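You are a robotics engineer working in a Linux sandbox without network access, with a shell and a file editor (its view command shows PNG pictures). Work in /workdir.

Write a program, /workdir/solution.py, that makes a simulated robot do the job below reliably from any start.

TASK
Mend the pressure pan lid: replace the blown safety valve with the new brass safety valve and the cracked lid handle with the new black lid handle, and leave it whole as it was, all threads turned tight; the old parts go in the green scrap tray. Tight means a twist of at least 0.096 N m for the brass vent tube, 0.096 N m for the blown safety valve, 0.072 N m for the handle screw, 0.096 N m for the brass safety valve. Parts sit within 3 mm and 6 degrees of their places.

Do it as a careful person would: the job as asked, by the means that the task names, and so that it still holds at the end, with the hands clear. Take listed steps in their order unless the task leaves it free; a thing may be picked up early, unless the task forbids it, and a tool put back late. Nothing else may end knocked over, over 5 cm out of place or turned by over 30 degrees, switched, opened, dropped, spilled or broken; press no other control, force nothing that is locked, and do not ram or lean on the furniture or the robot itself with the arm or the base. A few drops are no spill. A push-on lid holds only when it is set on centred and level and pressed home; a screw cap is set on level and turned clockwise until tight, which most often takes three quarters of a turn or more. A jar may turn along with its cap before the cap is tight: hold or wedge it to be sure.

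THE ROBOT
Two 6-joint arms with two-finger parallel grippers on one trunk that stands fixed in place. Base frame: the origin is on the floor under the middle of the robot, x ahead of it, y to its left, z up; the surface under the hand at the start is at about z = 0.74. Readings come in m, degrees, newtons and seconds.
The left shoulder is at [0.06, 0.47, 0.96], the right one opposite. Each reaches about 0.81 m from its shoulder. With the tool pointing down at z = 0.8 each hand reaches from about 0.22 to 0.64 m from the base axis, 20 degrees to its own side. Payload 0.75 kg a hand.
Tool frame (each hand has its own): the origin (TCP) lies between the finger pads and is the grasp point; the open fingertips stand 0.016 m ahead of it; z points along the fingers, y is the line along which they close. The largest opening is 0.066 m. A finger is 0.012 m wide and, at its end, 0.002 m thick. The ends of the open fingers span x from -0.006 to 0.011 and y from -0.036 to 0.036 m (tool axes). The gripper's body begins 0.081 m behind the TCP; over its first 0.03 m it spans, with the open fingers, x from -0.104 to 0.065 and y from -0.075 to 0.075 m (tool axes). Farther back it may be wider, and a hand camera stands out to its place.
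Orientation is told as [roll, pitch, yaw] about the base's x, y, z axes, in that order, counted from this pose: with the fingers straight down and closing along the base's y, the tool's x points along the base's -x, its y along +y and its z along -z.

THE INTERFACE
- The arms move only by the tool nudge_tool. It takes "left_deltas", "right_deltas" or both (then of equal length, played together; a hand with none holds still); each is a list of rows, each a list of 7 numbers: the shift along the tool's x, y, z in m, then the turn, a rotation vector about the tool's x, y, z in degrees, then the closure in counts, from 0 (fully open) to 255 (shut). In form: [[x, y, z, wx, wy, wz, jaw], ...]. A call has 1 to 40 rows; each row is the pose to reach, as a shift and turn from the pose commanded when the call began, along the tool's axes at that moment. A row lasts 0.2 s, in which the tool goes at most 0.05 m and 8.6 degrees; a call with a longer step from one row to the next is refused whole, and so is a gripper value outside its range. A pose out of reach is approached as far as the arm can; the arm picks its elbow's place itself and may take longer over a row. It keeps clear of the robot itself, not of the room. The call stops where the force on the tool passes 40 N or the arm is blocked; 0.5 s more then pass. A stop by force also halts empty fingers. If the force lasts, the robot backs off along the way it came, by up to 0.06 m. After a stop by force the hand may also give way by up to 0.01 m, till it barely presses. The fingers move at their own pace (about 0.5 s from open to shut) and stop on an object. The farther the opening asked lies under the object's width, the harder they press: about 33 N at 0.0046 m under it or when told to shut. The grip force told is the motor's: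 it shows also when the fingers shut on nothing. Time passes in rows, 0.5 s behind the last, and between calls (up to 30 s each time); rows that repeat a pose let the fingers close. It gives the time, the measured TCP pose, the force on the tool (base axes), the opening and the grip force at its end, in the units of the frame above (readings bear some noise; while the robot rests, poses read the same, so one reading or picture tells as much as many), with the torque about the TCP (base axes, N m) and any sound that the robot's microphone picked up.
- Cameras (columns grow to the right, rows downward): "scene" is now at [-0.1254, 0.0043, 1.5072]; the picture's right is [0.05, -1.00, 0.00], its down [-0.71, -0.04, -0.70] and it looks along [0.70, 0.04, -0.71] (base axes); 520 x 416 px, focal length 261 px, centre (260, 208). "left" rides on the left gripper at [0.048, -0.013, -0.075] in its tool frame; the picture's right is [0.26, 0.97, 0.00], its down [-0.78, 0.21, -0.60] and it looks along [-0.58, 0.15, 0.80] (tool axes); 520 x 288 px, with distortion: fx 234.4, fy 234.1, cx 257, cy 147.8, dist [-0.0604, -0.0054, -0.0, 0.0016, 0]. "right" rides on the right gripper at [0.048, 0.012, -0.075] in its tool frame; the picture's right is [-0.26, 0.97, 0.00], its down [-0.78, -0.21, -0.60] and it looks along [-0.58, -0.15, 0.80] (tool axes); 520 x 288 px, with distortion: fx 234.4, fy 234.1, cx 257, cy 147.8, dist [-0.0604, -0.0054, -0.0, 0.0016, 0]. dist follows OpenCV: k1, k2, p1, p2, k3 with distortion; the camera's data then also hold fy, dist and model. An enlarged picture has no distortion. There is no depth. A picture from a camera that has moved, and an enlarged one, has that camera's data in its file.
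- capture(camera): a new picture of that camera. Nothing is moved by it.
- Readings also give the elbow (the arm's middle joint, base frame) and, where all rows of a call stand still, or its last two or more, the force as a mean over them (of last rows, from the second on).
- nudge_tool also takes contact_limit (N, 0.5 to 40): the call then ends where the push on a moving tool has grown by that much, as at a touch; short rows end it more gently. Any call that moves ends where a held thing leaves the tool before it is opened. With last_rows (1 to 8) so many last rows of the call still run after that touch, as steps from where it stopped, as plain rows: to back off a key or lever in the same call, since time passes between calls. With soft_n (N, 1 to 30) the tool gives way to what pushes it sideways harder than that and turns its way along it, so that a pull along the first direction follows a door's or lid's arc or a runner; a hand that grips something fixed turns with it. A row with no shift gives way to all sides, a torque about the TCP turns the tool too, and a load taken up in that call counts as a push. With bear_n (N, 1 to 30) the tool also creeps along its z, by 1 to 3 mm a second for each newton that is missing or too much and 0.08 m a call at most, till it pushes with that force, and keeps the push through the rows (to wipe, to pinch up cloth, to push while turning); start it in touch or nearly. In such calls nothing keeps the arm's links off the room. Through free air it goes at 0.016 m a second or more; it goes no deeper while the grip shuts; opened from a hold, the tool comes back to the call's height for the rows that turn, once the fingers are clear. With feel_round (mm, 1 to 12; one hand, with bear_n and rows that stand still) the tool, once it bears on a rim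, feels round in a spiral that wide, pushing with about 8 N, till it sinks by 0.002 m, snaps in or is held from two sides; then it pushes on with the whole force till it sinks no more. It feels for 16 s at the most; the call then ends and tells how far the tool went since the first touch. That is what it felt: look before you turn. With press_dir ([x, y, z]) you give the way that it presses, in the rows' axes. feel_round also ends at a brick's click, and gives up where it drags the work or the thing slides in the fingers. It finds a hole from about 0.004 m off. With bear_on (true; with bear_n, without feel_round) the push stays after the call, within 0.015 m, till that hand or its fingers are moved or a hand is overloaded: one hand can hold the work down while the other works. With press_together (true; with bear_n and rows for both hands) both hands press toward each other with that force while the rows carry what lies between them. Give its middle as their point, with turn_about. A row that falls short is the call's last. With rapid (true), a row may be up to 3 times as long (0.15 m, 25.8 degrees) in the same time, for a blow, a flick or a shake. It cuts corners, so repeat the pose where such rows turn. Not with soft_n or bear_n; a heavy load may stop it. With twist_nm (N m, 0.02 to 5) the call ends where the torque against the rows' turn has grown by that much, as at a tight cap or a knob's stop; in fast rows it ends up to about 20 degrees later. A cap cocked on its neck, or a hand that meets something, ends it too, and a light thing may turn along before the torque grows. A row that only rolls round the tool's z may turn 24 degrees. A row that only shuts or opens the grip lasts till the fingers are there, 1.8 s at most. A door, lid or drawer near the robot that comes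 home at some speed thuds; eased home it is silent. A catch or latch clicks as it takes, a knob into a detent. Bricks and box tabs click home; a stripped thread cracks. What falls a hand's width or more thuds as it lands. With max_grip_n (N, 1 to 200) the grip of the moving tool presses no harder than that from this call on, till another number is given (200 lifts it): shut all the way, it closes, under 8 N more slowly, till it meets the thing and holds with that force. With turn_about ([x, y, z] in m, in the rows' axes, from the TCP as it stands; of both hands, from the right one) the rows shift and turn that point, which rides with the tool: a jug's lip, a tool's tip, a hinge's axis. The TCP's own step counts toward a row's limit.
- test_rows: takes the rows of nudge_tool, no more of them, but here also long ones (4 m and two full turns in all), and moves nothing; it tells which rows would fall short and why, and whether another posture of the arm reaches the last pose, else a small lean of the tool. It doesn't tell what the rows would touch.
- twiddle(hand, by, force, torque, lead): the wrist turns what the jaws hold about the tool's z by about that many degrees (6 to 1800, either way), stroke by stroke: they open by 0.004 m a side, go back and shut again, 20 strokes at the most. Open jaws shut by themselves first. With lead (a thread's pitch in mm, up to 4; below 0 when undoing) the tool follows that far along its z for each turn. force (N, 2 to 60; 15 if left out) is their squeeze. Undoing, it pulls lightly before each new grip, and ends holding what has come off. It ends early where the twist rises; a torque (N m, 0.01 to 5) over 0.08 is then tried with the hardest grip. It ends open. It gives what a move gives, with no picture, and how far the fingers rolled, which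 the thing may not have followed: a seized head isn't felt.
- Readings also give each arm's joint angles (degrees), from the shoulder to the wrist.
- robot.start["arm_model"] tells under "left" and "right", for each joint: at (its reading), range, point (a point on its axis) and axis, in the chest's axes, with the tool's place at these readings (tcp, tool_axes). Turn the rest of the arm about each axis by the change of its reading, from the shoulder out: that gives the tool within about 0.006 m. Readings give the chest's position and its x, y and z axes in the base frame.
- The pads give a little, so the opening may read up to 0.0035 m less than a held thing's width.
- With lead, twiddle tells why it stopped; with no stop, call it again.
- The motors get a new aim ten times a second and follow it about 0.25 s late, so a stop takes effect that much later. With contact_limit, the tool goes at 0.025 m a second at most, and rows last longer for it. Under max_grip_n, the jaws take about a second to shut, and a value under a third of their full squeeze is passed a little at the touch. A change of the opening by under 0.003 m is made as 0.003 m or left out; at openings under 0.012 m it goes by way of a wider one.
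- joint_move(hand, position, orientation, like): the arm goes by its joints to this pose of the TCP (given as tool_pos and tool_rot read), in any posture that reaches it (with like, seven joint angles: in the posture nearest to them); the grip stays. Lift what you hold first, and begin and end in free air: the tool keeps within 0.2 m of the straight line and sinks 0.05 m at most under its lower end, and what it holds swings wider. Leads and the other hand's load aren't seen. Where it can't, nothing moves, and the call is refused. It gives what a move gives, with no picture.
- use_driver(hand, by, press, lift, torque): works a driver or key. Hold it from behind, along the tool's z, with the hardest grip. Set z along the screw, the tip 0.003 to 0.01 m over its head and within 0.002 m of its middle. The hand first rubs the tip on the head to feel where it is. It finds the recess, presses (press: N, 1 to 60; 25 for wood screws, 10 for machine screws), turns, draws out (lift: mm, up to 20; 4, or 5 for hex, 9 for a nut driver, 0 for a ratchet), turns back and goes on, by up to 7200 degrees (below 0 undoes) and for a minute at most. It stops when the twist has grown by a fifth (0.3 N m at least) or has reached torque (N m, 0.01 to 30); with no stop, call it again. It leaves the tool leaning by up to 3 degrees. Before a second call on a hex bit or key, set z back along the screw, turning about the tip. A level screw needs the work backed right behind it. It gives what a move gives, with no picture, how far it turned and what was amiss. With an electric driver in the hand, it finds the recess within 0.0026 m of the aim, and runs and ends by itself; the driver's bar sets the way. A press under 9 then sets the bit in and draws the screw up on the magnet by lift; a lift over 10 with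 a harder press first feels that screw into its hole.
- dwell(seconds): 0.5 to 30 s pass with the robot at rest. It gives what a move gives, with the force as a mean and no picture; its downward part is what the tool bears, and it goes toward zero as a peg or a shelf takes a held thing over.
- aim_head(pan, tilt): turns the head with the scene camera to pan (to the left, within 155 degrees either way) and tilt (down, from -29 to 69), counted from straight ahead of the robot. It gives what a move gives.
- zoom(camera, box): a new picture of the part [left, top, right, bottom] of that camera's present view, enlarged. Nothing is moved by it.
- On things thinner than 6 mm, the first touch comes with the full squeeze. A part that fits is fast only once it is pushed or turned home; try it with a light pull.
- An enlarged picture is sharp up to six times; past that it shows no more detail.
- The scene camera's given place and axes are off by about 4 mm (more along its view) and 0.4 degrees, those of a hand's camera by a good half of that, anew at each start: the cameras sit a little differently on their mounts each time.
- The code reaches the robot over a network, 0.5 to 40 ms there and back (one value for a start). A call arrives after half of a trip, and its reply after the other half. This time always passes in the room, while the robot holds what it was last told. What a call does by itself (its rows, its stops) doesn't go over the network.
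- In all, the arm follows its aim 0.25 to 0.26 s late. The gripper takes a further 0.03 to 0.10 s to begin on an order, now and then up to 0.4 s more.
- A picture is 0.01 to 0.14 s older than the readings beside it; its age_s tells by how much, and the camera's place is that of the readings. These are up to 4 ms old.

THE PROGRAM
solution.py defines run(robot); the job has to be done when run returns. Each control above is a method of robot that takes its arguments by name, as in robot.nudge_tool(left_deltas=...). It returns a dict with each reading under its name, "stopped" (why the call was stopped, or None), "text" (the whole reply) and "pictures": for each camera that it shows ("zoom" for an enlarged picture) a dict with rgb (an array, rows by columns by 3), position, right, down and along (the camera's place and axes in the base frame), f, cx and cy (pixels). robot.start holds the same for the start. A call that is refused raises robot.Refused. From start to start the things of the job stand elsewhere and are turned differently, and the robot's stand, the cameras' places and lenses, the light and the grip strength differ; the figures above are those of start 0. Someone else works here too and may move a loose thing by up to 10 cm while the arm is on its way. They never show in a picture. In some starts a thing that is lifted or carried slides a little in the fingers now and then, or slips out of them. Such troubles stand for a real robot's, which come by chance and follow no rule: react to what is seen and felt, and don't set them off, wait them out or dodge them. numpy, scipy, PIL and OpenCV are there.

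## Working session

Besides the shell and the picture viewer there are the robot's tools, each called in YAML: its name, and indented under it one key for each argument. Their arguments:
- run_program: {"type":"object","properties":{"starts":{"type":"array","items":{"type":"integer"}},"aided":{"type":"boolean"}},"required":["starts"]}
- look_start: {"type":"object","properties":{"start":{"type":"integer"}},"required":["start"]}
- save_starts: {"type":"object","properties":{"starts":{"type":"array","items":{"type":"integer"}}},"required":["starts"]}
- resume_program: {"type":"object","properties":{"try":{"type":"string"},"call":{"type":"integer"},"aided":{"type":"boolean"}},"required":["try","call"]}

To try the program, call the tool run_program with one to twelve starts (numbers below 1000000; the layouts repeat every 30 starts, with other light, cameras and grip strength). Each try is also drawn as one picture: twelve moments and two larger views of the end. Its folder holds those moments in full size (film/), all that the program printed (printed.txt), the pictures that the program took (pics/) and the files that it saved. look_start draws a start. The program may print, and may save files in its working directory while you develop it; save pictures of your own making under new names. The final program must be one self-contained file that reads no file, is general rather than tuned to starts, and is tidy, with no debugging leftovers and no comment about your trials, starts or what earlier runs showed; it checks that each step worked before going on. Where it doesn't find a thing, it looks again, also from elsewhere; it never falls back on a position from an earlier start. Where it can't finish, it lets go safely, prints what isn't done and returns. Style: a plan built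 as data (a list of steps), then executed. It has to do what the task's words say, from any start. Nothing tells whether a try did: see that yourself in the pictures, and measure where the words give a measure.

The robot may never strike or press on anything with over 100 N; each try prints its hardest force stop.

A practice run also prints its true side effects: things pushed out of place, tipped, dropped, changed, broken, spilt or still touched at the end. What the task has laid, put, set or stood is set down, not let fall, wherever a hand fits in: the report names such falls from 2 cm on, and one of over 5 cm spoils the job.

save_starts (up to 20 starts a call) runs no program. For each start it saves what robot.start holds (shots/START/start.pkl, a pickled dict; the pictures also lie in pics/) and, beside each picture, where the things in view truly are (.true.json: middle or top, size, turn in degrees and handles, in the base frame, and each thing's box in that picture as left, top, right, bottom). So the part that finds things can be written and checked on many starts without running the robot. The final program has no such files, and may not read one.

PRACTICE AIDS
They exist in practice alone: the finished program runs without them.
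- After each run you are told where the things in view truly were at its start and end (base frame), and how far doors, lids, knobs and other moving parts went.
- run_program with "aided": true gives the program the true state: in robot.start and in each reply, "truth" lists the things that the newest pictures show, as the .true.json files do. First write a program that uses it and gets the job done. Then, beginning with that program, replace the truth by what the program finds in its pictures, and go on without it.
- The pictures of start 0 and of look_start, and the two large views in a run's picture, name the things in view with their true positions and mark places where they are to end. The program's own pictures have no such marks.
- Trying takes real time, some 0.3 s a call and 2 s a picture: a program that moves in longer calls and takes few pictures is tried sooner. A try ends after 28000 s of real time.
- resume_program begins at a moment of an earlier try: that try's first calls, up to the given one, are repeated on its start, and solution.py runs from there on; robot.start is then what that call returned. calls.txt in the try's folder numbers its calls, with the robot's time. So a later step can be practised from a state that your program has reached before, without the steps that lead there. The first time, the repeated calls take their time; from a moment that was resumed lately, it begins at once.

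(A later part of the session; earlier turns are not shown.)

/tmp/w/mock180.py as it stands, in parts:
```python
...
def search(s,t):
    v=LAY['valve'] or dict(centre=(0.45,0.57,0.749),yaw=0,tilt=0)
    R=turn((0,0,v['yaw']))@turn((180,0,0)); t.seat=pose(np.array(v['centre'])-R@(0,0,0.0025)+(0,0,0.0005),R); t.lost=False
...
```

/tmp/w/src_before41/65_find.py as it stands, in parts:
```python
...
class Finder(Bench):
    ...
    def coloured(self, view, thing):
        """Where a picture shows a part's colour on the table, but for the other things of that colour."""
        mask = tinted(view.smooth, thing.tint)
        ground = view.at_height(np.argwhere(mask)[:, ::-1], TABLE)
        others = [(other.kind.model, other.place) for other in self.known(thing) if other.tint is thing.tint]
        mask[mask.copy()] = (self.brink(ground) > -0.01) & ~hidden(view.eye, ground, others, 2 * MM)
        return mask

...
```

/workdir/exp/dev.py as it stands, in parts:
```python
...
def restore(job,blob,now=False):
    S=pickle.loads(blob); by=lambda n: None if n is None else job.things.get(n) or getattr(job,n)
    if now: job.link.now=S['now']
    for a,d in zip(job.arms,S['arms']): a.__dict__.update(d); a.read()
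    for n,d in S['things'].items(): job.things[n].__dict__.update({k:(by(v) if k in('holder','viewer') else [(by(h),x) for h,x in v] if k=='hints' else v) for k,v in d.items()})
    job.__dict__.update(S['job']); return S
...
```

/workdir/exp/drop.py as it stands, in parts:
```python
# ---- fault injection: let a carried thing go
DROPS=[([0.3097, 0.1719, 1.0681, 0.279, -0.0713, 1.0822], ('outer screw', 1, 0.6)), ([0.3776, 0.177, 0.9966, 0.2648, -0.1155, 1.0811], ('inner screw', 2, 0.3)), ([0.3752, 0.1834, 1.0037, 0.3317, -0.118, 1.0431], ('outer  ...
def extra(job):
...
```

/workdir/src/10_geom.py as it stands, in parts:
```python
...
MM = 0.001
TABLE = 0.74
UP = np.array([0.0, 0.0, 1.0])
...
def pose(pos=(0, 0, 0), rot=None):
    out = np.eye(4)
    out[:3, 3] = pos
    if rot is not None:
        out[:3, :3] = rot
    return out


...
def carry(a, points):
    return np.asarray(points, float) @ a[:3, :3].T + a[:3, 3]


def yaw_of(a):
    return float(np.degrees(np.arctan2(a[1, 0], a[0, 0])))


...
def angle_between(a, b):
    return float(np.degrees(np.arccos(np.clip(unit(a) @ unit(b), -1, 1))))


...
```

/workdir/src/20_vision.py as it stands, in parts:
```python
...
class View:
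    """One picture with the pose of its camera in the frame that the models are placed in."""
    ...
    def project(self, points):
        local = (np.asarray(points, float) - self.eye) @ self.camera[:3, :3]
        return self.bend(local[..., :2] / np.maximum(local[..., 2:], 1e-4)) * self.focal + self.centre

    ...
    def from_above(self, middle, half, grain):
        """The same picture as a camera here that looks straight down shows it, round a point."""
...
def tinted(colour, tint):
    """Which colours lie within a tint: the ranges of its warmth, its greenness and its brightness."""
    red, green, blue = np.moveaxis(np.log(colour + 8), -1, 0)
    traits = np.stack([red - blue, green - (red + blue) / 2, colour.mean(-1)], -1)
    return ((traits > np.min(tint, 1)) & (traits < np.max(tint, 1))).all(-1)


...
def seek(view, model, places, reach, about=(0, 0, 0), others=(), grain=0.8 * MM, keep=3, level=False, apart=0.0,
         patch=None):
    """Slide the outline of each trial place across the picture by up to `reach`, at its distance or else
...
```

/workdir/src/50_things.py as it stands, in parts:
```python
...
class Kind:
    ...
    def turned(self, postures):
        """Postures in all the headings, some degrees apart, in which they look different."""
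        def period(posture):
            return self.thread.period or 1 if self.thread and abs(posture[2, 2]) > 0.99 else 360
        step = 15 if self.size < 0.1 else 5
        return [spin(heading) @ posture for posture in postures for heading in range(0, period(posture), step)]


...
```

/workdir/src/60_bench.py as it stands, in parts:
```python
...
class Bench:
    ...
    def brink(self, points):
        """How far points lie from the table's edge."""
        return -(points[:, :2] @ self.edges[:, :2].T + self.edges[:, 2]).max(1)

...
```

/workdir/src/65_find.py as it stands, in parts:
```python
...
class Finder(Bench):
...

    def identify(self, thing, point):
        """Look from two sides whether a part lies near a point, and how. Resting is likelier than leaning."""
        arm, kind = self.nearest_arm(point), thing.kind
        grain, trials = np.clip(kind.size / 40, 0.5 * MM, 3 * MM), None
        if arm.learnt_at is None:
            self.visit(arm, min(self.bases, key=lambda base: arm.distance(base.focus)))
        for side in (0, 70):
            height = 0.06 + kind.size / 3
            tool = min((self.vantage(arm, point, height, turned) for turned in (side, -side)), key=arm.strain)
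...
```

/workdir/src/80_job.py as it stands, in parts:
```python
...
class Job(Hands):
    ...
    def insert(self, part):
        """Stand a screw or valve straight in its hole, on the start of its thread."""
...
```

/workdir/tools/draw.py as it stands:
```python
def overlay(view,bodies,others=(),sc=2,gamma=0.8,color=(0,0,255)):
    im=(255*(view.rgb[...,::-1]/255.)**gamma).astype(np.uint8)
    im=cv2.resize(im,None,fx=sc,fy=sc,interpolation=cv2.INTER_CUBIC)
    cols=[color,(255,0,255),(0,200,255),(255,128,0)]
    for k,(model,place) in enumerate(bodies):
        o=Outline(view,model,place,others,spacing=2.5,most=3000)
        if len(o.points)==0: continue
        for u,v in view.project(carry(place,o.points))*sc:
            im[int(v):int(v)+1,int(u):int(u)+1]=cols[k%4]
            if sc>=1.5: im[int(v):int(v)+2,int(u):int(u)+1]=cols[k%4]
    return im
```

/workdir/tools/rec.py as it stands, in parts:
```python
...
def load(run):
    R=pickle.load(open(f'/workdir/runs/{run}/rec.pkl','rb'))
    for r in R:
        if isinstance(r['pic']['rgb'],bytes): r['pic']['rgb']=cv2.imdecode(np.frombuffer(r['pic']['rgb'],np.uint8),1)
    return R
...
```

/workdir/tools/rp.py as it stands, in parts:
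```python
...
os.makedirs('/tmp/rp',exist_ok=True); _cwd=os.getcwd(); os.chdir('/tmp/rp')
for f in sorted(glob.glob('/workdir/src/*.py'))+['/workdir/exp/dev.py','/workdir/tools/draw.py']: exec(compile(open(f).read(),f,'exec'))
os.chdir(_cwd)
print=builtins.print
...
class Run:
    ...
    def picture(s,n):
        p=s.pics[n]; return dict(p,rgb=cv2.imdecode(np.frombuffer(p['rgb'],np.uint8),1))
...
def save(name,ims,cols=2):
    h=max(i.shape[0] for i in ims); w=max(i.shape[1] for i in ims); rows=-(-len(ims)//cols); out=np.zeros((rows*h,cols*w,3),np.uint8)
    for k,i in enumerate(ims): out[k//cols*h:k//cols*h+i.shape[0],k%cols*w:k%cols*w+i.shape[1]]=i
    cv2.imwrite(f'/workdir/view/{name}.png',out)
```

View /workdir/view/pv.png

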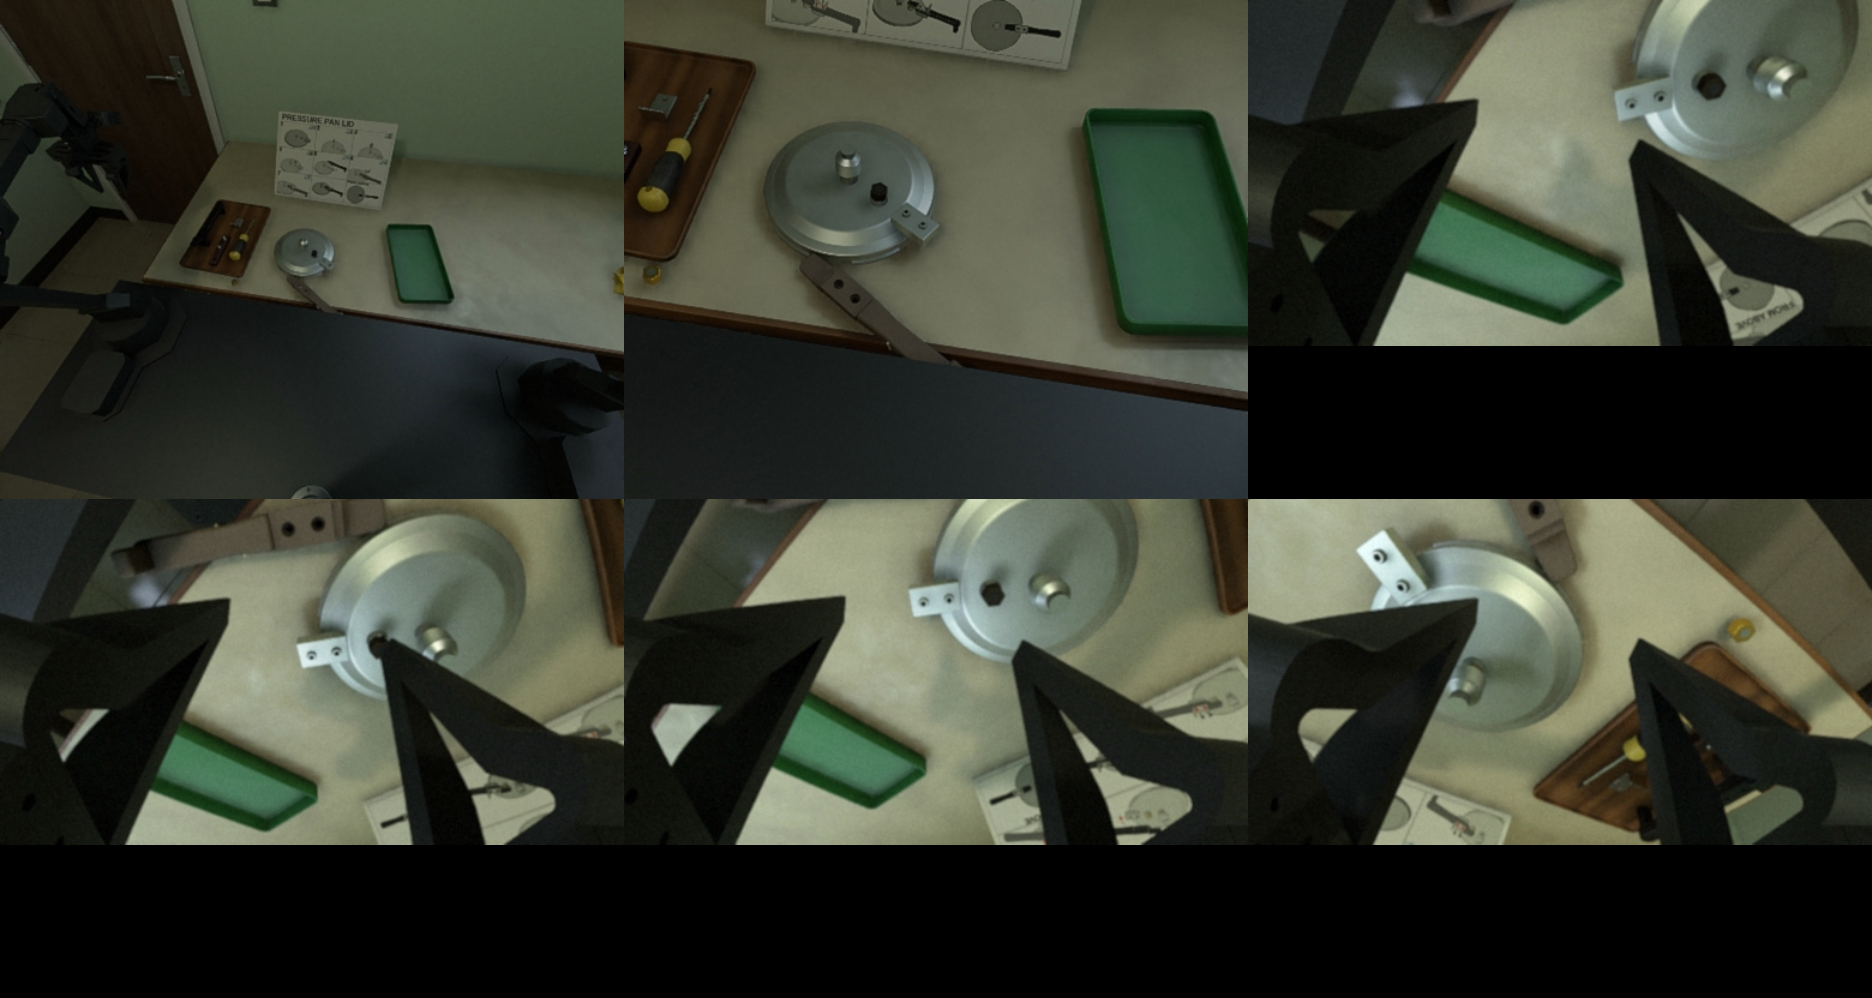

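```bash
cd /workdir; cat > /tmp/w/s2.py <<'E'
import sys; sys.path.insert(0,'/workdir/tools')
from rp import *
R=Run('040_start62'); job=R.job
l=[l for l in R.looks if l['f']=='identify'][0]; restore(job,l['state'],True)
t=job.things['cracked handle']; kind=t.kind
print(job.edges*1e3, job.brink(np.array([[0.251,0.069,0.74]])))
view=View(R.picture(628)); middle=np.array([0.3695,0.0282,TABLE]); half=0.1+kind.size/4
grain = np.clip(kind.size / 24, MM, 5 * MM)
top = view.from_above(middle + 0.01 * UP, half + kind.size, grain / 1.02)
mask=job.coloured(top,t); m0=tinted(top.smooth,t.tint)
px=view.project(np.array([0.26,0.08,0.755])); c=view.smooth[int(px[1]),int(px[0])]; print(px,c)
r,g,b=np.log(c+8); print(r-b,g-(r+b)/2)
trials = [pose(middle + 2 * MM * UP) @ place for place in kind.turned(kind.rests)]
for score, place in seek(top, kind.model, trials, half, kind.middle, grain=grain, keep=12, level=True, apart=min(kind.size / 2, 0.04), patch=(kind.body, mask)):
    print('%.2f'%score,carry(place,kind.middle)*1e3,round(yaw_of(place)),round(angle_between(place[:3,2],UP)))
f=lambda a:cv2.resize(a,None,fx=4,fy=4,interpolation=cv2.INTER_NEAREST)
save('pv',[f(top.rgb[...,::-1]),f(np.repeat(mask[...,None],3,2).astype(np.uint8)*255),f(np.repeat(m0[...,None],3,2).astype(np.uint8)*255)],3)
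E
python3 /tmp/w/s2.py
```

```text
[[ 1000.      0.   -654.5]
 [    0.  -1000.   -426.4]
 [-1000.     -8.7   250.6]
 [  -26.2   999.7  -617.2]] [0.]
[208.5 268. ] [58.4 54.8 43.8]
0.24901557 0.06805992
0.56 [ 437.5 -122.3  757.2] 5 90
0.55 [ 481.2 -112.6  757.2] 5 90
0.54 [ 393.8 -127.2  757.2] 5 90
0.51 [ 259.9 -124.3  770.7] -94 180
0.49 [ 524.9 -107.7  757.2] 5 90
0.49 [ 350.1 -127.2  757.2] -175 90
0.46 [259.9 180.7 770.7] -94 180
0.46 [259.9 -81.4 770.7] -94 180
0.43 [259.9 137.8 770.7] -94 180
0.43 [310.7 155.6 750.1] 60 13
0.42 [306.4 110.7 757.2] -125 90
0.41 [259.9 -38.5 770.7] -94 180
```

View /workdir/view/pv.png

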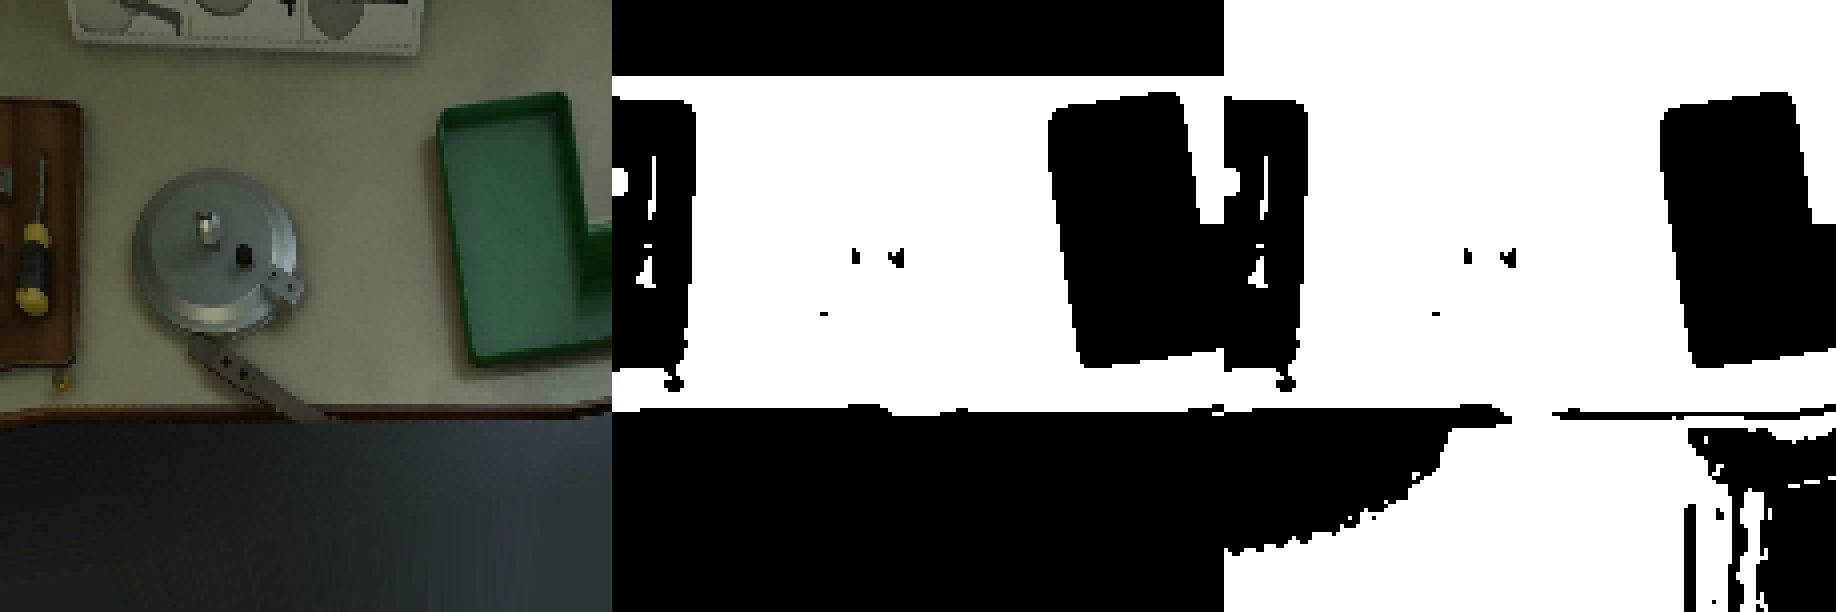

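```bash
cd /workdir; cat > /tmp/w/s3.py <<'E'
import pickle,numpy as np,re
np.set_printoptions(precision=1,suppress=True,linewidth=200)
cases=[('029_start2',468,'steel hand guard'),('029_start7',843,'brass safety valve'),('030_start31',488,'steel hand guard'),('030_start32',465,'steel hand guard'),('030_start37',690,'brass safety valve'),('030_start41',489,'steel hand guard'),('030_start41',903,'black lid handle'),('039_start65',998,'steel hand guard'),('039_start94',927,'steel hand guard'),('040_start62',609,'cracked lid handle'),('040_start67',485,'steel hand guard'),('040_start73',494,'steel hand guard')]
for run,n,name in cases:
    try: D=pickle.load(open(f'/workdir/runs/{run}/calls.pkl','rb'))
    except Exception as e: print(run,e); continue
    print('==',run,n,name); last=None
    for k in range(n-8,min(n+40,len(D['calls']))):
        c=D['calls'][k-1-D['base']]; r=c['reply']
        ts=[t for t in r.get('truth') or [] if t['name']==name and 'centre' in t]
        s=' '.join('%s y%d t%d'%((np.array(t['centre'])*1e3).round(),t['yaw'],t['tilt']) for t in ts)
        if s and s!=last or k==n:
            side='right' if 'cracked' in name else 'left'
            print('  ',k,c['control'],s,(np.array(r.get(side+'_tool_pos',[0,0,0]))*1e3).round(),r.get(side+'_opening'),r.get('t'),(r.get('stopped') or '')[:20]); last=s or last
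E
python3 /tmp/w/s3.py
```

```text
== 029_start2 468 steel hand guard
   460 nudge_tool [491. 387. 847.] y-123 t1 [481. 371. 859.] 0.033 756.4 
   461 nudge_tool [495. 390. 808.] y-123 t1 [484. 373. 820.] 0.033 757.7 
   462 nudge_tool [495. 390. 755.] y-123 t0 [484. 372. 820.] 0.0528 758.8 
   468 zoom [495. 390. 755.] y-123 t0 [0. 0. 0.] None None 
== 029_start7 843 brass safety valve
   835 zoom [406. 475. 776.] y-6 t0 [0. 0. 0.] None None 
   836 nudge_tool [406. 475. 831.] y-6 t0 [406. 472. 843.] 0.0166 1270.0 
   837 nudge_tool [402.  37. 822.] y-7 t1 [405.  36. 834.] 0.0166 1275.3 
   838 nudge_tool [403.  35. 816.] y-6 t0 [406.  35. 828.] 0.0166 1276.0 
   839 nudge_tool [403.  36. 777.] y-6 t0 [406.  35. 825.] 0.0368 1277.2 
   843 zoom [403.  36. 777.] y-6 t0 [0. 0. 0.] None None 
== 030_start31 488 steel hand guard
   480 nudge_tool [386.  62. 801.] y-119 t0 [376.  46. 822.] 0.0477 824.7 
   484 nudge_tool [388.  62. 801.] y-116 t1 [378.  45. 820.] 0.0328 829.5 
   485 nudge_tool [388.  62. 826.] y-116 t2 [377.  45. 845.] 0.0328 832.3 
   487 nudge_tool [387.  63. 845.] y-116 t2 [376.  47. 863.] 0.0328 833.7 
   488 nudge_tool [454. 116. 779.] y-147 t0 [470. 156. 865.] 0.0 836.2 stopped in row 8 (le
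== 030_start32 465 steel hand guard
   457 nudge_tool [493. 387. 847.] y-126 t1 [482. 371. 858.] 0.0329 787.0 
   458 nudge_tool [493. 389. 808.] y-127 t1 [482. 374. 819.] 0.0329 788.4 
   459 nudge_tool [493. 390. 755.] y-127 t0 [482. 374. 818.] 0.0528 789.5 
   465 zoom [493. 390. 755.] y-127 t0 [0. 0. 0.] None None 
== 030_start37 690 brass safety valve
   682 nudge_tool [402. 474. 819.] y-7 t0 [403. 475. 831.] 0.0166 1182.3 
   683 nudge_tool [374.  44. 812.] y-7 t1 [378.  47. 826.] 0.0166 1187.3 
   684 nudge_tool [374.  43. 809.] y-7 t1 [378.  46. 822.] 0.0166 1188.0 
   685 nudge_tool [374.  43. 777.] y-7 t0 [378.  46. 822.] 0.0368 1189.2 
   690 zoom [374.  43. 777.] y-7 t0 [0. 0. 0.] None None 
== 030_start41 489 steel hand guard
   481 nudge_tool [434.  90. 801.] y-113 t0 [425.  70. 820.] 0.0479 828.7 
   485 nudge_tool [435.  90. 801.] y-111 t1 [425.  68. 817.] 0.033 833.7 
   486 nudge_tool [436.  90. 824.] y-111 t2 [426.  67. 840.] 0.033 836.4 
   488 nudge_tool [434.  91. 846.] y-110 t1 [424.  68. 863.] 0.033 838.0 
   489 nudge_tool [533. 227. 779.] y-112 t0 [540. 253. 864.] 0.0 841.3 stopped in row 11 (l
== 030_start41 903 black lid handle
   895 nudge_tool [539. 488. 784.] y1 t41 [519. 515. 808.] 0.0297 1486.7 
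   896 nudge_tool [545. 501. 782.] y6 t89 [521. 516. 807.] 0.0597 1487.9 
   897 nudge_tool [546. 499. 782.] y7 t89 [518. 514. 859.] 0.0597 1492.2 
   903 zoom [546. 499. 782.] y7 t89 [0. 0. 0.] None None 
== 039_start65 998 steel hand guard
   990 nudge_tool [486. 494. 755.] y-92 t0 [486. 468. 769.] 0.0477 1571.7 
   995 nudge_tool [487. 495. 755.] y-91 t0 [486. 469. 766.] 0.0328 1577.6 
   996 nudge_tool [486. 495. 779.] y-91 t1 [486. 470. 790.] 0.0328 1580.4 
   998 nudge_tool [487. 470. 755.] y-99 t0 [485. 472. 858.] 0.0 1583.2 stopped in row 6 (le
== 039_start94 927 steel hand guard
   919 nudge_tool [545. 362. 755.] y-88 t0 [546. 338. 769.] 0.0476 1653.2 
   927 nudge_tool [543. 360. 755.] y-88 t0 [544. 340. 789.] 0.0 1664.6 stopped in row 11 (l
   952 nudge_tool [543. 360. 755.] y-87 t0 [544. 342. 766.] 0.0329 1698.5 
   953 nudge_tool [543. 359. 778.] y-87 t0 [544. 341. 789.] 0.0329 1701.2 
   955 nudge_tool [542. 359. 845.] y-88 t0 [542. 341. 856.] 0.0329 1703.5 
   956 nudge_tool [370.  60. 844.] y-116 t1 [364.  47. 853.] 0.0329 1707.6 
   957 nudge_tool [371.  59. 836.] y-116 t0 [364.  45. 845.] 0.0329 1708.3 
   960 zoom [370.  58. 834.] y-116 t0 [0. 0. 0.] None None 
   961 nudge_tool [360.  39. 823.] y-116 t1 [354.  26. 832.] 0.0329 1710.6 
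   962 nudge_tool [363.  37. 810.] y-116 t1 [356.  23. 819.] 0.0329 1711.7 
   963 nudge_tool [362.  37. 807.] y-116 t1 [356.  24. 816.] 0.0329 1712.8 
   965 nudge_tool [362.  37. 806.] y-116 t1 [356.  24. 815.] 0.0329 1715.1 
== 040_start62 609 cracked lid handle
   601 nudge_tool [343.  11. 769.] y-124 t0 [330. -14. 793.] 0.0442 1000.9 
   605 nudge_tool [344.  11. 769.] y-124 t0 [330. -14. 792.] 0.0296 1006.0 
   606 nudge_tool [343.  11. 791.] y-124 t1 [330. -15. 814.] 0.0296 1008.7 
   608 nudge_tool [342.   7. 798.] y-124 t1 [328. -19. 822.] 0.0304 1010.4 
   609 nudge_tool [251.  69. 764.] y-123 t171 [335. -25. 825.] 0.0 1011.4 stopped in row 1 (ri
== 040_start67 485 steel hand guard
   477 nudge_tool [320.   6. 801.] y-113 t0 [316. -10. 818.] 0.0478 875.3 
   482 nudge_tool [319.   6. 801.] y-115 t0 [314. -10. 812.] 0.0329 881.5 
   483 nudge_tool [318.   7. 823.] y-115 t0 [312.  -9. 834.] 0.0329 884.2 
   485 nudge_tool [313.   4. 801.] y-119 t0 [312.  -9. 859.] 0.0 886.6 stopped in row 3 (le
== 040_start73 494 steel hand guard
   486 nudge_tool [364.  31. 801.] y-117 t0 [353.   9. 814.] 0.048 846.2 
   491 nudge_tool [363.  32. 801.] y-119 t0 [351.  11. 812.] 0.0328 851.7 
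   492 nudge_tool [361.  35. 821.] y-119 t1 [349.  13. 832.] 0.0328 854.5 
   494 nudge_tool [359.  33. 801.] y-120 t0 [350.  13. 858.] 0.0 856.7 stopped in row 3 (le
```

```bash
cd /workdir; for r in runs/038_* runs/039_* runs/040_*; do echo -n "$(basename $r): "; grep 'refit . \(guard\|cracked handle\|new handle\|new valve\|blown valve\) .* on \(left\|right\)' $r/log.txt | python3 -c "
import sys,re
last=None;out=[]
for l in sys.stdin:
    m=re.search(r'#(\d+)\s+refit . (.+?) (\d\.\d\d) n.*moved \[(.*?)\]',l)
    v=[float(x) for x in m.group(4).split()]; n=int(m.group(1)); name=m.group(2)
    first= last is None or last[0]!=name or n-last[1]>25
    if not first and (max(map(abs,v[:3]))>2.5 or max(map(abs,v[3:]))>5): out.append('%s#%d %s'%(name,n,v))
    last=(name,n)
print(out)
"; done
```

```text
038_start60: []
038_start61: []
038_start62: []
038_start64: []
038_start67: []
038_start68: []
038_start69: []
038_start70: []
038_start71: []
038_start72: []
038_start73: []
038_start78: []
039_start100: ['cracked handle#618 [2.9, -0.4, 10.7, -0.0, 1.9, 0.4]', 'new handle#940 [-0.6, -0.3, 9.2, -1.5, 6.5, 0.1]']
039_start107: ['new handle#1001 [-0.4, 0.2, -0.6, -0.2, 8.7, -0.3]']
039_start65: []
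039_start66: []
039_start74: []
039_start75: []
039_start76: []
039_start79: []
039_start90: []
039_start93: []
039_start94: ['cracked handle#572 [1.5, -0.3, -1.5, -1.1, -7.9, 0.3]']
039_start97: []
040_start60: []
040_start61: ['new valve#758 [-0.0, 0.0, 2.6, 0.1, -0.9, -0.4]', 'new handle#1511 [-0.8, 0.3, -2.8, -0.7, 2.6, 0.5]']
040_start62: []
040_start64: []
040_start65: []
040_start67: []
040_start69: []
040_start72: []
040_start73: ['blown valve#1887 [0.7, 0.1, 4.3, -0.1, 2.4, 0.1]']
040_start78: []
040_start79: []
040_start97: []
```

```bash
cd /workdir; grep -n 'FOUND\|SEARCH\|TAKE\|PUT\|refit l guard\|is_at\|>>>\|SET DOWN\|STEP' runs/040_start73/log.txt | sed -n '/#1566/,$p' | cut -c1-210 | head -50; echo; grep -n 'FOUND\|SEARCH\|TAKE\|PUT\|refit . guard\|is_at\|>>>\|SET DOWN\|STEP\|identify guard.*\] 0.[1-9]' runs/040_start67/log.txt | sed -n '/#485/,$p' | cut -c1-210 | head -30
```

```text
1219:#1566 >>> Setback in 'lay the guard in the repair tray': the guard is nowhere to be seen
1220:#1566 SEARCH guard [([358.0, 33.0, 801.0], 0)]
1305:#1669 FOUND guard lid [365.4  41.  780.9] t148
1306:#1669 STEP 7 lay the guard in the repair tray t 3441.7 real 5734
1309:#1672   refit l guard 0.47 n264 w1 moved [ 0. -0.  0.  0.  0. -0.] on lid [210.4 -22.5  46.6] y178 t148 TRUE 475 -25 741 y89 t155
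1310:#1672 >>> Setback in 'lay the guard in the repair tray': the guard is not where it was
1311:#1672 SEARCH guard [([475.0, -25.0, 741.0], 155)]
1314:#1675   refit l guard 0.42 n267 w1 moved [ 0.  0.  0.  0. -0. -0.] on lid [210.4 -22.5  46.6] y178 t148 TRUE 475 -25 741 y89 t155
1315:#1675   is_at guard lid False
1329:#1694 FOUND guard None [480.9 -19.3 740.7] t154
1330:#1694 STEP 7 lay the guard in the repair tray t 3487.2 real 5794
1332:#1697   refit l guard 0.81 n556 w0 moved [-0.2 -1.   0.8 -0.8 -0.7  0.2] on None [ 480.  -136.7  755.2] y89 t155 TRUE 475 -25 741 y89 t155
1333:#1697  TAKE left guard cost 6.9 lean 28 open 48 tip [117.2   0.   61.7] q [ 43.  59.  55.  27.  48. -66.]
1335:#1701   refit l guard 0.70 n473 w0 moved [-1.4 -0.1  0.3 -1.5  0.4 -0.7] on None [ 477.1 -136.6  758.8] y88 t156 TRUE 475 -25 741 y89 t155
1337:#1706   refit l guard 0.69 n456 w0 moved [ 0.1 -1.3 -0.3  0.7  0.2 -0.2] on None [ 476.9 -138.   757.1] y88 t156 TRUE 475 -25 741 y89 t155
1343:#1717   refit l guard 0.96 n277 w0 moved [-1.   0.1  0.6  0.4  1.   1.8] on left [-118.4   -3.6   78.5] y3 t154 TRUE 476 -24 760 y84 t154
1344:#1717  PUT left guard repair tray [ 60.  106.3  19.5] -90 cost 3.2 lean 31 open 48 q [ 24.  45.  86. -32.  64. 126.]
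1347:#1724   refit l guard 0.99 n190 w0 moved [-0.4 -0.  -0.3  0.1  0.2  0.2] on left [-118.6   -4.1   78.5] y3 t155 TRUE 513 420 782 y-96 t156
1357:#1734   refit l guard 0.84 n493 w0 moved [ 0.1 -1.1 -0.3 -0.1  0.8  0.2] on repair tray [ 60.3 104.1  17.8] y-89 t154 TRUE 513 402 745 y-94 t155
1358:#1734 STEP 8 lay the cracked handle in the scrap tray t 3538.4 real 5853
1363:#1741  TAKE right cracked handle cost 0.5 lean 8 open 44 tip [136.3   0.   35.9] q [ 59.  46.  71.  -3.  57. -10.]
1376:#1760  PUT right cracked handle scrap tray [130.   20.8 -47.2] 180 cost 0.4 lean 5 open 45 q [32. 41. 85. -1. 59. 22.]
1390:#1777 STEP 9 undo the blown valve t 3600.2 real 5925
1455:#1844 STEP 10 put the blown valve in the scrap tray t 3744.5 real 6094
1460:#1851  TAKE right blown valve cost 4.7 lean 23 open 32 tip [-0.2  0.4 -0.8] q [  64.   56.   53.  -18.   52. -146.]
1475:#1880  PUT right blown valve scrap tray [-49.3 -39.2  11. ] 0 cost 1.6 lean 22 open 32 q [ 18.  34. 105.  22.  54.  53.]
1489:#1900 STEP 11 stand the new valve in its hole t 3851.4 real 6219
1495:#1906  TAKE left new valve cost 0.6 lean 8 open 32 tip [ 1.2 -0.  -0.7] q [ -8.  14. 138.  -1.  35.  -3.]
1508:#1922  PUT left new valve lid [46.   0.  40.4] 150 cost 0.6 lean 7 open 32 q [48. 43. 77.  8. 61. 80.]
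1527:#1946 STEP 12 screw the new valve in t 3905.2 real 6283
1562:#1990 STEP 13 tighten the new valve t 4004.3 real 6395
1601:#2021 STEP 14 put the new handle on t 4042.9 real 6449
1605:#2025  TAKE left new handle cost 0.2 lean 1 open 44 tip [115.    0.   38.5] q [ -2.  21. 117.  -1.  41.  -6.]
1618:#2047  PUT left new handle lid [0. 0. 0.] 0 cost 0.9 lean 1 open 45 q [ 58.  47.  69.  -1.  63. -63.]
1642:#2081 STEP 15 put the guard on t 4108.5 real 6545
1646:#2086   refit l guard 0.85 n529 w0 moved [ 0.6  0.4  0.   0.9  0.4 -1.1] on repair tray [ 63.2 104.5  19.6] y-90 t155 TRUE 513 402 745 y-94 t155
2179:#2618 >>> Setback in 'put the guard on': no hand finds a way to take the guard there
2183:#2621 STEP 15 put the guard on t 4342.9 real 6977
2187:#2624   refit l guard 0.88 n518 w0 moved [ 0.3  0.  -0.1  0.   0.1 -0. ] on repair tray [ 63.5 104.5  19.6] y-90 t155 TRUE 513 402 745 y-94 t155
2720:#3156 >>> Setback in 'put the guard on': no hand finds a way to take the guard there
2724:#3159 STEP 15 put the guard on t 4559.3 real 7386
2728:#3162   refit l guard 0.79 n534 w0 moved [-2.4 -0.6  0.3  0.3 -0.4  0.3] on repair tray [ 60.5 103.8  20.3] y-90 t156 TRUE 513 402 745 y-94 t155
3309:#3742 >>> Setback in 'put the guard on': no hand finds a way to take the guard there
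3313:#3745 STEP 15 put the guard on t 4792.6 real 7801
3317:#3748   refit l guard 0.87 n532 w0 moved [-1.5  0.6 -0.2 -0.2  0.6 -0.4] on repair tray [ 59.8 104.4  19.8] y-90 t155 TRUE 513 402 745 y-94 t155
3898:#4328 >>> Setback in 'put the guard on': no hand finds a way to take the guard there
3902:#4331 STEP 15 put the guard on t 5017.2 real 8222
3906:#4334   refit l guard 0.81 n567 w0 moved [ 0.5 -0.3  0.7 -0.7 -0.8 -0.2] on repair tray [ 60.7 104.2  19.2] y-90 t155 TRUE 513 402 745 y-94 t155
4735:#5162 >>> Setback in 'put the guard on': no hand finds a way to take the guard there
4739:#5165 STEP 15 put the guard on t 5288.0 real 8727

408:#485 >>> Setback in 'lay the guard in the repair tray': the left arm stopped: stopped in row 3 (left hand): the held thing left the tool; the commanded pose is now the measured one
412:#488   SET DOWN guard 3 None True
413:#488 SEARCH guard [([313.0, 4.0, 801.0], 0)]
602:#749  identify guard [278.2 -59.9 758.8] 0.57 [291.9 -77.7 756.5] t2 TRUE [([313.0, 9.0, 801.0], 0)]
603:#749 FOUND guard None [291.9 -77.7 756.5] t2
604:#749 STEP 7 lay the guard in the repair tray t 1493.6 real 3084
609:#759   refit r guard 0.25 n313 w0 moved [0. 0. 0. 0. 0. 0.] on None [ 250.2 -166.1  691.9] y64 t2 TRUE 313 9 801 y-113 t0
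610:#759 >>> Setback in 'lay the guard in the repair tray': the guard is not where it was
614:#762 SEARCH guard [([313.0, 9.0, 801.0], 0)]
618:#768   refit r guard 0.26 n285 w0 moved [0. 0. 0. 0. 0. 0.] on None [ 250.2 -166.1  691.9] y64 t2 TRUE 313 9 801 y-113 t0
619:#768   is_at guard None False
655:#818  identify guard [ 246.4 -120.6  749.7] 0.60 [ 278.4 -110.3  751.3] t89 TRUE [([313.0, 9.0, 801.0], 0)]
708:#900  identify guard [276.3 -87.2 765. ] 0.63 [ 275.9 -104.1  763.8] t74 TRUE [([313.0, 9.0, 801.0], 0)]
709:#900 FOUND guard None [ 275.9 -104.1  763.8] t74
710:#900 STEP 7 lay the guard in the repair tray t 1867.5 real 3554
714:#905   refit r guard 0.78 n213 w0 moved [-5.  -0.4  1.3  5.1 10.4  0.3] on None [211.4 -74.9 859.5] y-30 t86 TRUE 313 9 801 y-113 t0
715:#905 >>> Setback in 'lay the guard in the repair tray': no hand finds a way to take the guard there
719:#908 STEP 7 lay the guard in the repair tray t 1909.0 real 4005
722:#912   refit r guard 0.72 n304 w0 moved [ 0.6  0.6 -0.2  1.8  2.5  0.1] on None [216.5 -77.6 862.3] y-9 t89 TRUE 313 9 801 y-113 t0
723:#912 >>> Setback in 'lay the guard in the repair tray': no hand finds a way to take the guard there
727:#915 STEP 7 lay the guard in the repair tray t 1944.6 real 4366
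730:#920   refit r guard 0.63 n140 w0 moved [ 4.3 -2.1  0.1 -1.3 -2.5  2. ] on None [215.4 -79.2 859.5] y-22 t86 TRUE 313 9 801 y-113 t0
731:#920 >>> Setback in 'lay the guard in the repair tray': no hand finds a way to take the guard there
735:#923 STEP 7 lay the guard in the repair tray t 1982.2 real 4727
738:#927   refit r guard 0.71 n247 w1 moved [-4.4  3.3  0.3 -0.7  1.4 -2.2] on None [214.5 -72.6 860.8] y-48 t87 TRUE 313 9 801 y-113 t0
739:#927 >>> Setback in 'lay the guard in the repair tray': no hand finds a way to take the guard there
744:#933 >>> left: ['lay the guard in the repair tray'] real 5069
```

```bash
cd /workdir; cat > /tmp/w/s4.py <<'E'
import pickle,numpy as np,re
np.set_printoptions(precision=1,suppress=True,linewidth=200)
D=pickle.load(open(f'/workdir/runs/040_start73/calls.pkl','rb')); last=None
for k in range(490,1700):
    c=D['calls'][k-1]; r=c['reply']
    ts=[t for t in r.get('truth') or [] if t['name']=='steel hand guard' and 'centre' in t]
    s=' '.join('%s y%d t%d'%((np.array(t['centre'])*1e3).round(),t['yaw'],t['tilt']) for t in ts)
    if s and s!=last: print(k,c['control'],s,(np.array(r.get('left_tool_pos',[0,0,0]))*1e3).round(),(np.array(r.get('right_tool_pos',[0,0,0]))*1e3).round(),r.get('t')); last=s
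E
python3 /tmp/w/s4.py; sed -n 1298,1309p runs/040_start73/log.txt | cut -c1-200; cat /tmp/w/mkinj.py | head -60; cut -c1-200 exp/drop.py | tail -40; grep -H 'left:' runs/038_*/log.txt | cut -c1-100; grep 'STEP 23' runs/038_*/log.txt | cut -c1-120
```

```text
490 nudge_tool [364.  31. 801.] y-117 t0 [352.  10. 812.] [ 275. -549. 1079.] 850.6
491 nudge_tool [363.  32. 801.] y-119 t0 [351.  11. 812.] [ 275. -549. 1079.] 851.7
492 nudge_tool [361.  35. 821.] y-119 t1 [349.  13. 832.] [ 275. -549. 1079.] 854.5
494 nudge_tool [359.  33. 801.] y-120 t0 [350.  13. 858.] [ 275. -549. 1079.] 856.7
922 nudge_tool [358.  33. 801.] y-120 t0 [260.  30. 840.] [ 270. -560. 1081.] 1807.2
1661 nudge_tool [358.  33. 801.] y-121 t0 [332.  -9. 828.] [ 272. -558. 1081.] 3431.5
1663 nudge_tool [475. -25. 741.] y89 t155 [332. -10. 829.] [ 272. -558. 1081.] 3434.5
#1661    travel l 3 to [339.5  -6.  817. ] miss [ 0.1 -2.6  5.6 -1.  -0.1 -0.1]
#1662  identify guard [347.4 -19.5 743.3] 0.00 TRUE [([358.0, 33.0, 801.0], 0)]
#1664    travel l 2 to [337.2  70.7 852.1] miss [-2.   0.5 -0.7  0.4  0.3 -0.2]
#1665   sight l lid 0.66 n440 w0 [-0.7  0.1 -1.  -0.   0.1 -0.2] offs [-0.8 -0.  -0.3 -0.2  1.6  2.1] at 411 125 y-116.9 TRUE 403 110 760 y-117 t0 0.5s
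#1667    travel l 1 to [325.   92.2 852.2] miss [-0.1 -1.2 -0.8 -0.3 -0.2  0.4]
#1668   sight l lid 0.60 n442 w0 [ 0.3  0.  -0.2  0.  -0.  -0. ] offs [-0.9 -0.  -0.3 -0.2  1.6  2.1] at 411 125 y-116.9 TRUE 403 110 760 y-117 t0 0.8s
#1669  identify guard [337.2  70.7 776.8] 0.00 TRUE [([475.0, -25.0, 741.0], 155)]
#1669 FOUND guard lid [365.4  41.  780.9] t148
#1669 STEP 7 lay the guard in the repair tray t 3441.7 real 5734
#1670    travel l 1 to [364.3  43.1 849.2] miss [-0.4 -0.7 -0.3  0.1 -0.1 -0.5]
#1672   sight l lid 0.71 n960 w0 [-0.2  0.2  0.1  0.   0.  -0.3] offs [-0.9 -0.  -0.3 -0.2  1.6  2.3] at 411 125 y-117.1 TRUE 403 110 760 y-117 t0 0.8s
#1672   refit l guard 0.47 n264 w1 moved [ 0. -0.  0.  0.  0. -0.] on lid [210.4 -22.5  46.6] y178 t148 TRUE 475 -25 741 y89 t155
import pickle,glob,numpy as np
plan={60:('outer screw',1,0.6),61:('inner screw',2,0.3),62:('outer screw',2,0.55),64:('new valve',1,0.6),67:('blown valve',1,0.4),
      69:('cracked handle',1,0.45),72:('new handle',1,0.55),73:('guard',1,0.45),78:('inner screw',1,0.85)}
rows=[]
for n,v in plan.items():
    b=pickle.load(open(glob.glob(f'/workdir/runs/038_start{n}/calls.pkl')[0],'rb'))['begin']
    rows.append((list(map(float,np.r_[b['left_tool_pos'],b['right_tool_pos']])),v))
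open('/workdir/exp/drop.py','w').write('''
# ---- fault injection: let a carried thing go
DROPS=%r
def extra(job):
    here=np.r_[job.link.robot.start['left_tool_pos'],job.link.robot.start['right_tool_pos']]
    mine=[v for k,v in DROPS if np.abs(np.array(k)-here).max()<0.0006] or ([('inner screw',2,0.3)] if 'MOCK' in globals() else [])
    print('inject',mine)
    if not mine: return
    name,nth,share=mine[0]; count=[0]; put=Hands.put
    def dropping(s,arm,thing,spot,c):
        count[0]+=thing.name==name
        if thing.name==name and count[0]==nth:
            thing.hints=[(spot.holder,c.seat)]+thing.hints[-1:]
            goal=Fitting(arm,thing,spot,c.seat).tool(spot.depth+0.035); mid=between(arm.place,goal,share); mid[2,3]=max(goal[2,3],arm.place[2,3])
            while clearance(s.solids(),carry(mid,s.outline(arm)),0.014)<0.014: mid[2,3]+=0.004
            s.travel(arm,mid); arm.grip(arm.opening+0.02); arm.grip(0.0); P('INJECTED: dropped',name,thing.focus*1e3)
            raise Trouble('the held thing left the tool (injected)')
        put(s,arm,thing,spot,c)
    Hands.put=dropping
'''%rows)

# ---- fault injection: let a carried thing go
DROPS=[([0.3097, 0.1719, 1.0681, 0.279, -0.0713, 1.0822], ('outer screw', 1, 0.6)), ([0.3776, 0.177, 0.9966, 0.2648, -0.1155, 1.0811], ('inner screw', 2, 0.3)), ([0.3752, 0.1834, 1.0037, 0.3317, -0.11
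def extra(job):
    here=np.r_[job.link.robot.start['left_tool_pos'],job.link.robot.start['right_tool_pos']]
    mine=[v for k,v in DROPS if np.abs(np.array(k)-here).max()<0.0006] or ([('inner screw',2,0.3)] if 'MOCK' in globals() else [])
    print('inject',mine)
    if not mine: return
    name,nth,share=mine[0]; count=[0]; put=Hands.put
    def dropping(s,arm,thing,spot,c):
        count[0]+=thing.name==name
        if thing.name==name and count[0]==nth:
            thing.hints=[(spot.holder,c.seat)]+thing.hints[-1:]
            goal=Fitting(arm,thing,spot,c.seat).tool(spot.depth+0.035); mid=between(arm.place,goal,share); mid[2,3]=max(goal[2,3],arm.place[2,3])
            while clearance(s.solids(),carry(mid,s.outline(arm)),0.014)<0.014: mid[2,3]+=0.004
            s.travel(arm,mid); arm.grip(arm.opening+0.02); arm.grip(0.0); P('INJECTED: dropped',name,thing.focus*1e3)
            raise Trouble('the held thing left the tool (injected)')
        put(s,arm,thing,spot,c)
    Hands.put=dropping
runs/038_start60/log.txt:#1621 >>> left: [] real 4983
runs/038_start61/log.txt:#1759 >>> left: [] real 5324
runs/038_start62/log.txt:#1651 >>> left: [] real 5047
runs/038_start64/log.txt:#1522 >>> left: [] real 4909
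runs/038_start67/log.txt:#1464 >>> left: [] real 4460
runs/038_start68/log.txt:#1791 >>> left: [] real 5268
runs/038_start69/log.txt:#1529 >>> left: [] real 4840
runs/038_start70/log.txt:#558 >>> left: ['stand the outer screw in the rack'] real 1953
runs/038_start71/log.txt:#1654 >>> left: [] real 5276
runs/038_start72/log.txt:#1823 >>> left: [] real 5444
runs/038_start73/log.txt:#1601 >>> left: [] real 4923
runs/038_start78/log.txt:#1708 >>> left: [] real 5195
```

```bash
cd /workdir; for s in 60 78; do grep -n 'FOUND\|SEARCH\|TAKE\|PUT\|refit . .* screw\|is_at\|>>>\|SET DOWN\|identify .*\] 0.[1-9]' runs/040_start$s/log.txt | sed -n '/injected/,$p' | cut -c1-210 | head -12; done; sed -n '/^def clearance/,/^$/p' src/10_geom.py; sed -n 1,40p src/10_geom.py
```

```text
390:#437 >>> Setback in 'stand the outer screw in the rack': the held thing left the tool (injected)
394:#440   SET DOWN outer screw 3 None True
398:#443 SEARCH outer screw [([367.0, 408.0, 755.0], 0), ([392.0, 319.0, 753.0], 117)]
413:#462  identify outer screw [390.3 321.5 749.7] 0.58 [395.7 322.5 748.7] t83 TRUE [([392.0, 319.0, 753.0], 117)]
503:#570  identify outer screw [487.3 312.6 749.7] 0.58 [518.3 337.2 748.5] t153 TRUE [([367.0, 408.0, 755.0], 0)]
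536:#610  identify outer screw [505.9 339.1 750.6] 0.54 [535.4 332.8 751.1] t179 TRUE [([367.0, 408.0, 755.0], 0)]
540:#615 FOUND outer screw repair tray [395.7 322.5 748.7] t83
544:#619   refit l outer screw 0.57 n94 w0 moved [ 2.  -1.4  0.2 -0.8 -0.3  4. ] on repair tray [-42.  -78.9   9.3] y136 t84 TRUE 392 319 753 y-146 t117
565:#639 >>> Setback in 'stand the outer screw in the rack': no hand finds a way to take the outer screw there
572:#645   refit l outer screw 0.62 n96 w0 moved [-0.1  0.1  0.  -0.2 -0.   0.4] on repair tray [-42.1 -78.8   9.4] y137 t84 TRUE 392 319 753 y-146 t117
593:#665 >>> Setback in 'stand the outer screw in the rack': no hand finds a way to take the outer screw there
600:#671   refit l outer screw 0.56 n99 w0 moved [ 0.4  0.1  0.  -0.1 -0.   0.1] on repair tray [-41.7 -78.7   9.4] y137 t84 TRUE 392 319 753 y-146 t117
303:#359 >>> Setback in 'stand the inner screw in the rack': the held thing left the tool (injected)
307:#362   SET DOWN inner screw 3 None True
311:#365 SEARCH inner screw [([378.0, 373.0, 747.0], 82), ([346.0, 34.0, 789.0], 0)]
326:#384  identify inner screw [372.4 377.5 747.7] 0.75 [376.5 382.4 747.2] t179 TRUE [([378.0, 373.0, 747.0], 82), ([346.0, 34.0, 789.0], 0)]
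327:#384 FOUND inner screw repair tray [376.5 382.4 747.2] t179
331:#387   refit l inner screw 0.73 n45 w0 moved [-0.8 -0.8 -0.  -0.8 -0.2 -0. ] on repair tray [-80.  -16.9   0.4] y-79 t178 TRUE 378 373 747 y-168 t82
348:#403 >>> Setback in 'stand the inner screw in the rack': no hand finds a way to take the inner screw there
355:#409   refit l inner screw 0.81 n46 w0 moved [ 0.  -0.   0.   0.1  0.1 -0. ] on repair tray [-80.  -16.9   0.4] y-79 t178 TRUE 378 373 747 y-168 t82
372:#425 >>> Setback in 'stand the inner screw in the rack': no hand finds a way to take the inner screw there
379:#431   refit l inner screw 0.69 n47 w0 moved [-0.1  0.1 -0.   0.3  0.  -0. ] on repair tray [-80.1 -16.8   0.4] y-79 t178 TRUE 378 373 747 y-168 t82
396:#447 >>> Setback in 'stand the inner screw in the rack': no hand finds a way to take the inner screw there
403:#453   refit l inner screw 0.79 n46 w0 moved [-0.   0.   0.1  0.6  0.2 -0. ] on repair tray [-80.1 -16.8   0.4] y-79 t179 TRUE 378 373 747 y-168 t82
def clearance(solids, points, most, radii=0.0, give=0.0):
    """How far the points, or balls round them, stay from the table and the solids, shrunk by `give`, up to `most`."""
    least, reach = min(most, (points[:, 2] - radii).min() - TABLE), most + np.max(radii)
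    low, high = points.min(0) - reach, points.max(0) + reach
    for solid in solids:
        if (solid.middle + solid.radius > low).all() and (solid.middle - solid.radius < high).all():
            least = min(least, (solid.depth(points) - radii).min() + give)
    return least
"""Mends a pressure pan lid: a new safety valve and a new handle go on, the old ones into the scrap tray.

The things are found, and followed at every move, by fitting the edges of their models to the pictures.
The fingers turn the screws and valves. PLAN, at the end, lists the steps."""

from collections import Counter, namedtuple
from contextlib import suppress
from copy import copy
from itertools import chain, islice, product
from operator import attrgetter

import cv2
import numpy as np
from scipy.linalg import block_diag
from scipy.spatial import ConvexHull
from scipy.spatial.transform import Rotation

MM = 0.001
TABLE = 0.74
UP = np.array([0.0, 0.0, 1.0])
DOWNWARD = np.diag([-1.0, 1.0, -1.0])


# ---------------------------------------------------------------- poses (4 x 4 matrices)

def turn(degrees):
    """Rotation matrix of a rotation vector in degrees."""
    return cv2.Rodrigues(np.radians(np.asarray(degrees, float)))[0]


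def turn_of(rot):
    """Rotation vector in degrees of a rotation matrix."""
    axis = np.array([rot[2, 1] - rot[1, 2], rot[0, 2] - rot[2, 0], rot[1, 0] - rot[0, 1]]) / 2
    sine, cosine = np.sqrt(axis @ axis), (np.trace(rot) - 1) / 2
    if sine < 1e-6 and cosine < 0:
        return Rotation.from_matrix(rot).as_rotvec(degrees=True)
    return axis * np.degrees(np.arctan2(sine, cosine) / sine if sine > 0 else 1.0)


def pose(pos=(0, 0, 0), rot=None):
```

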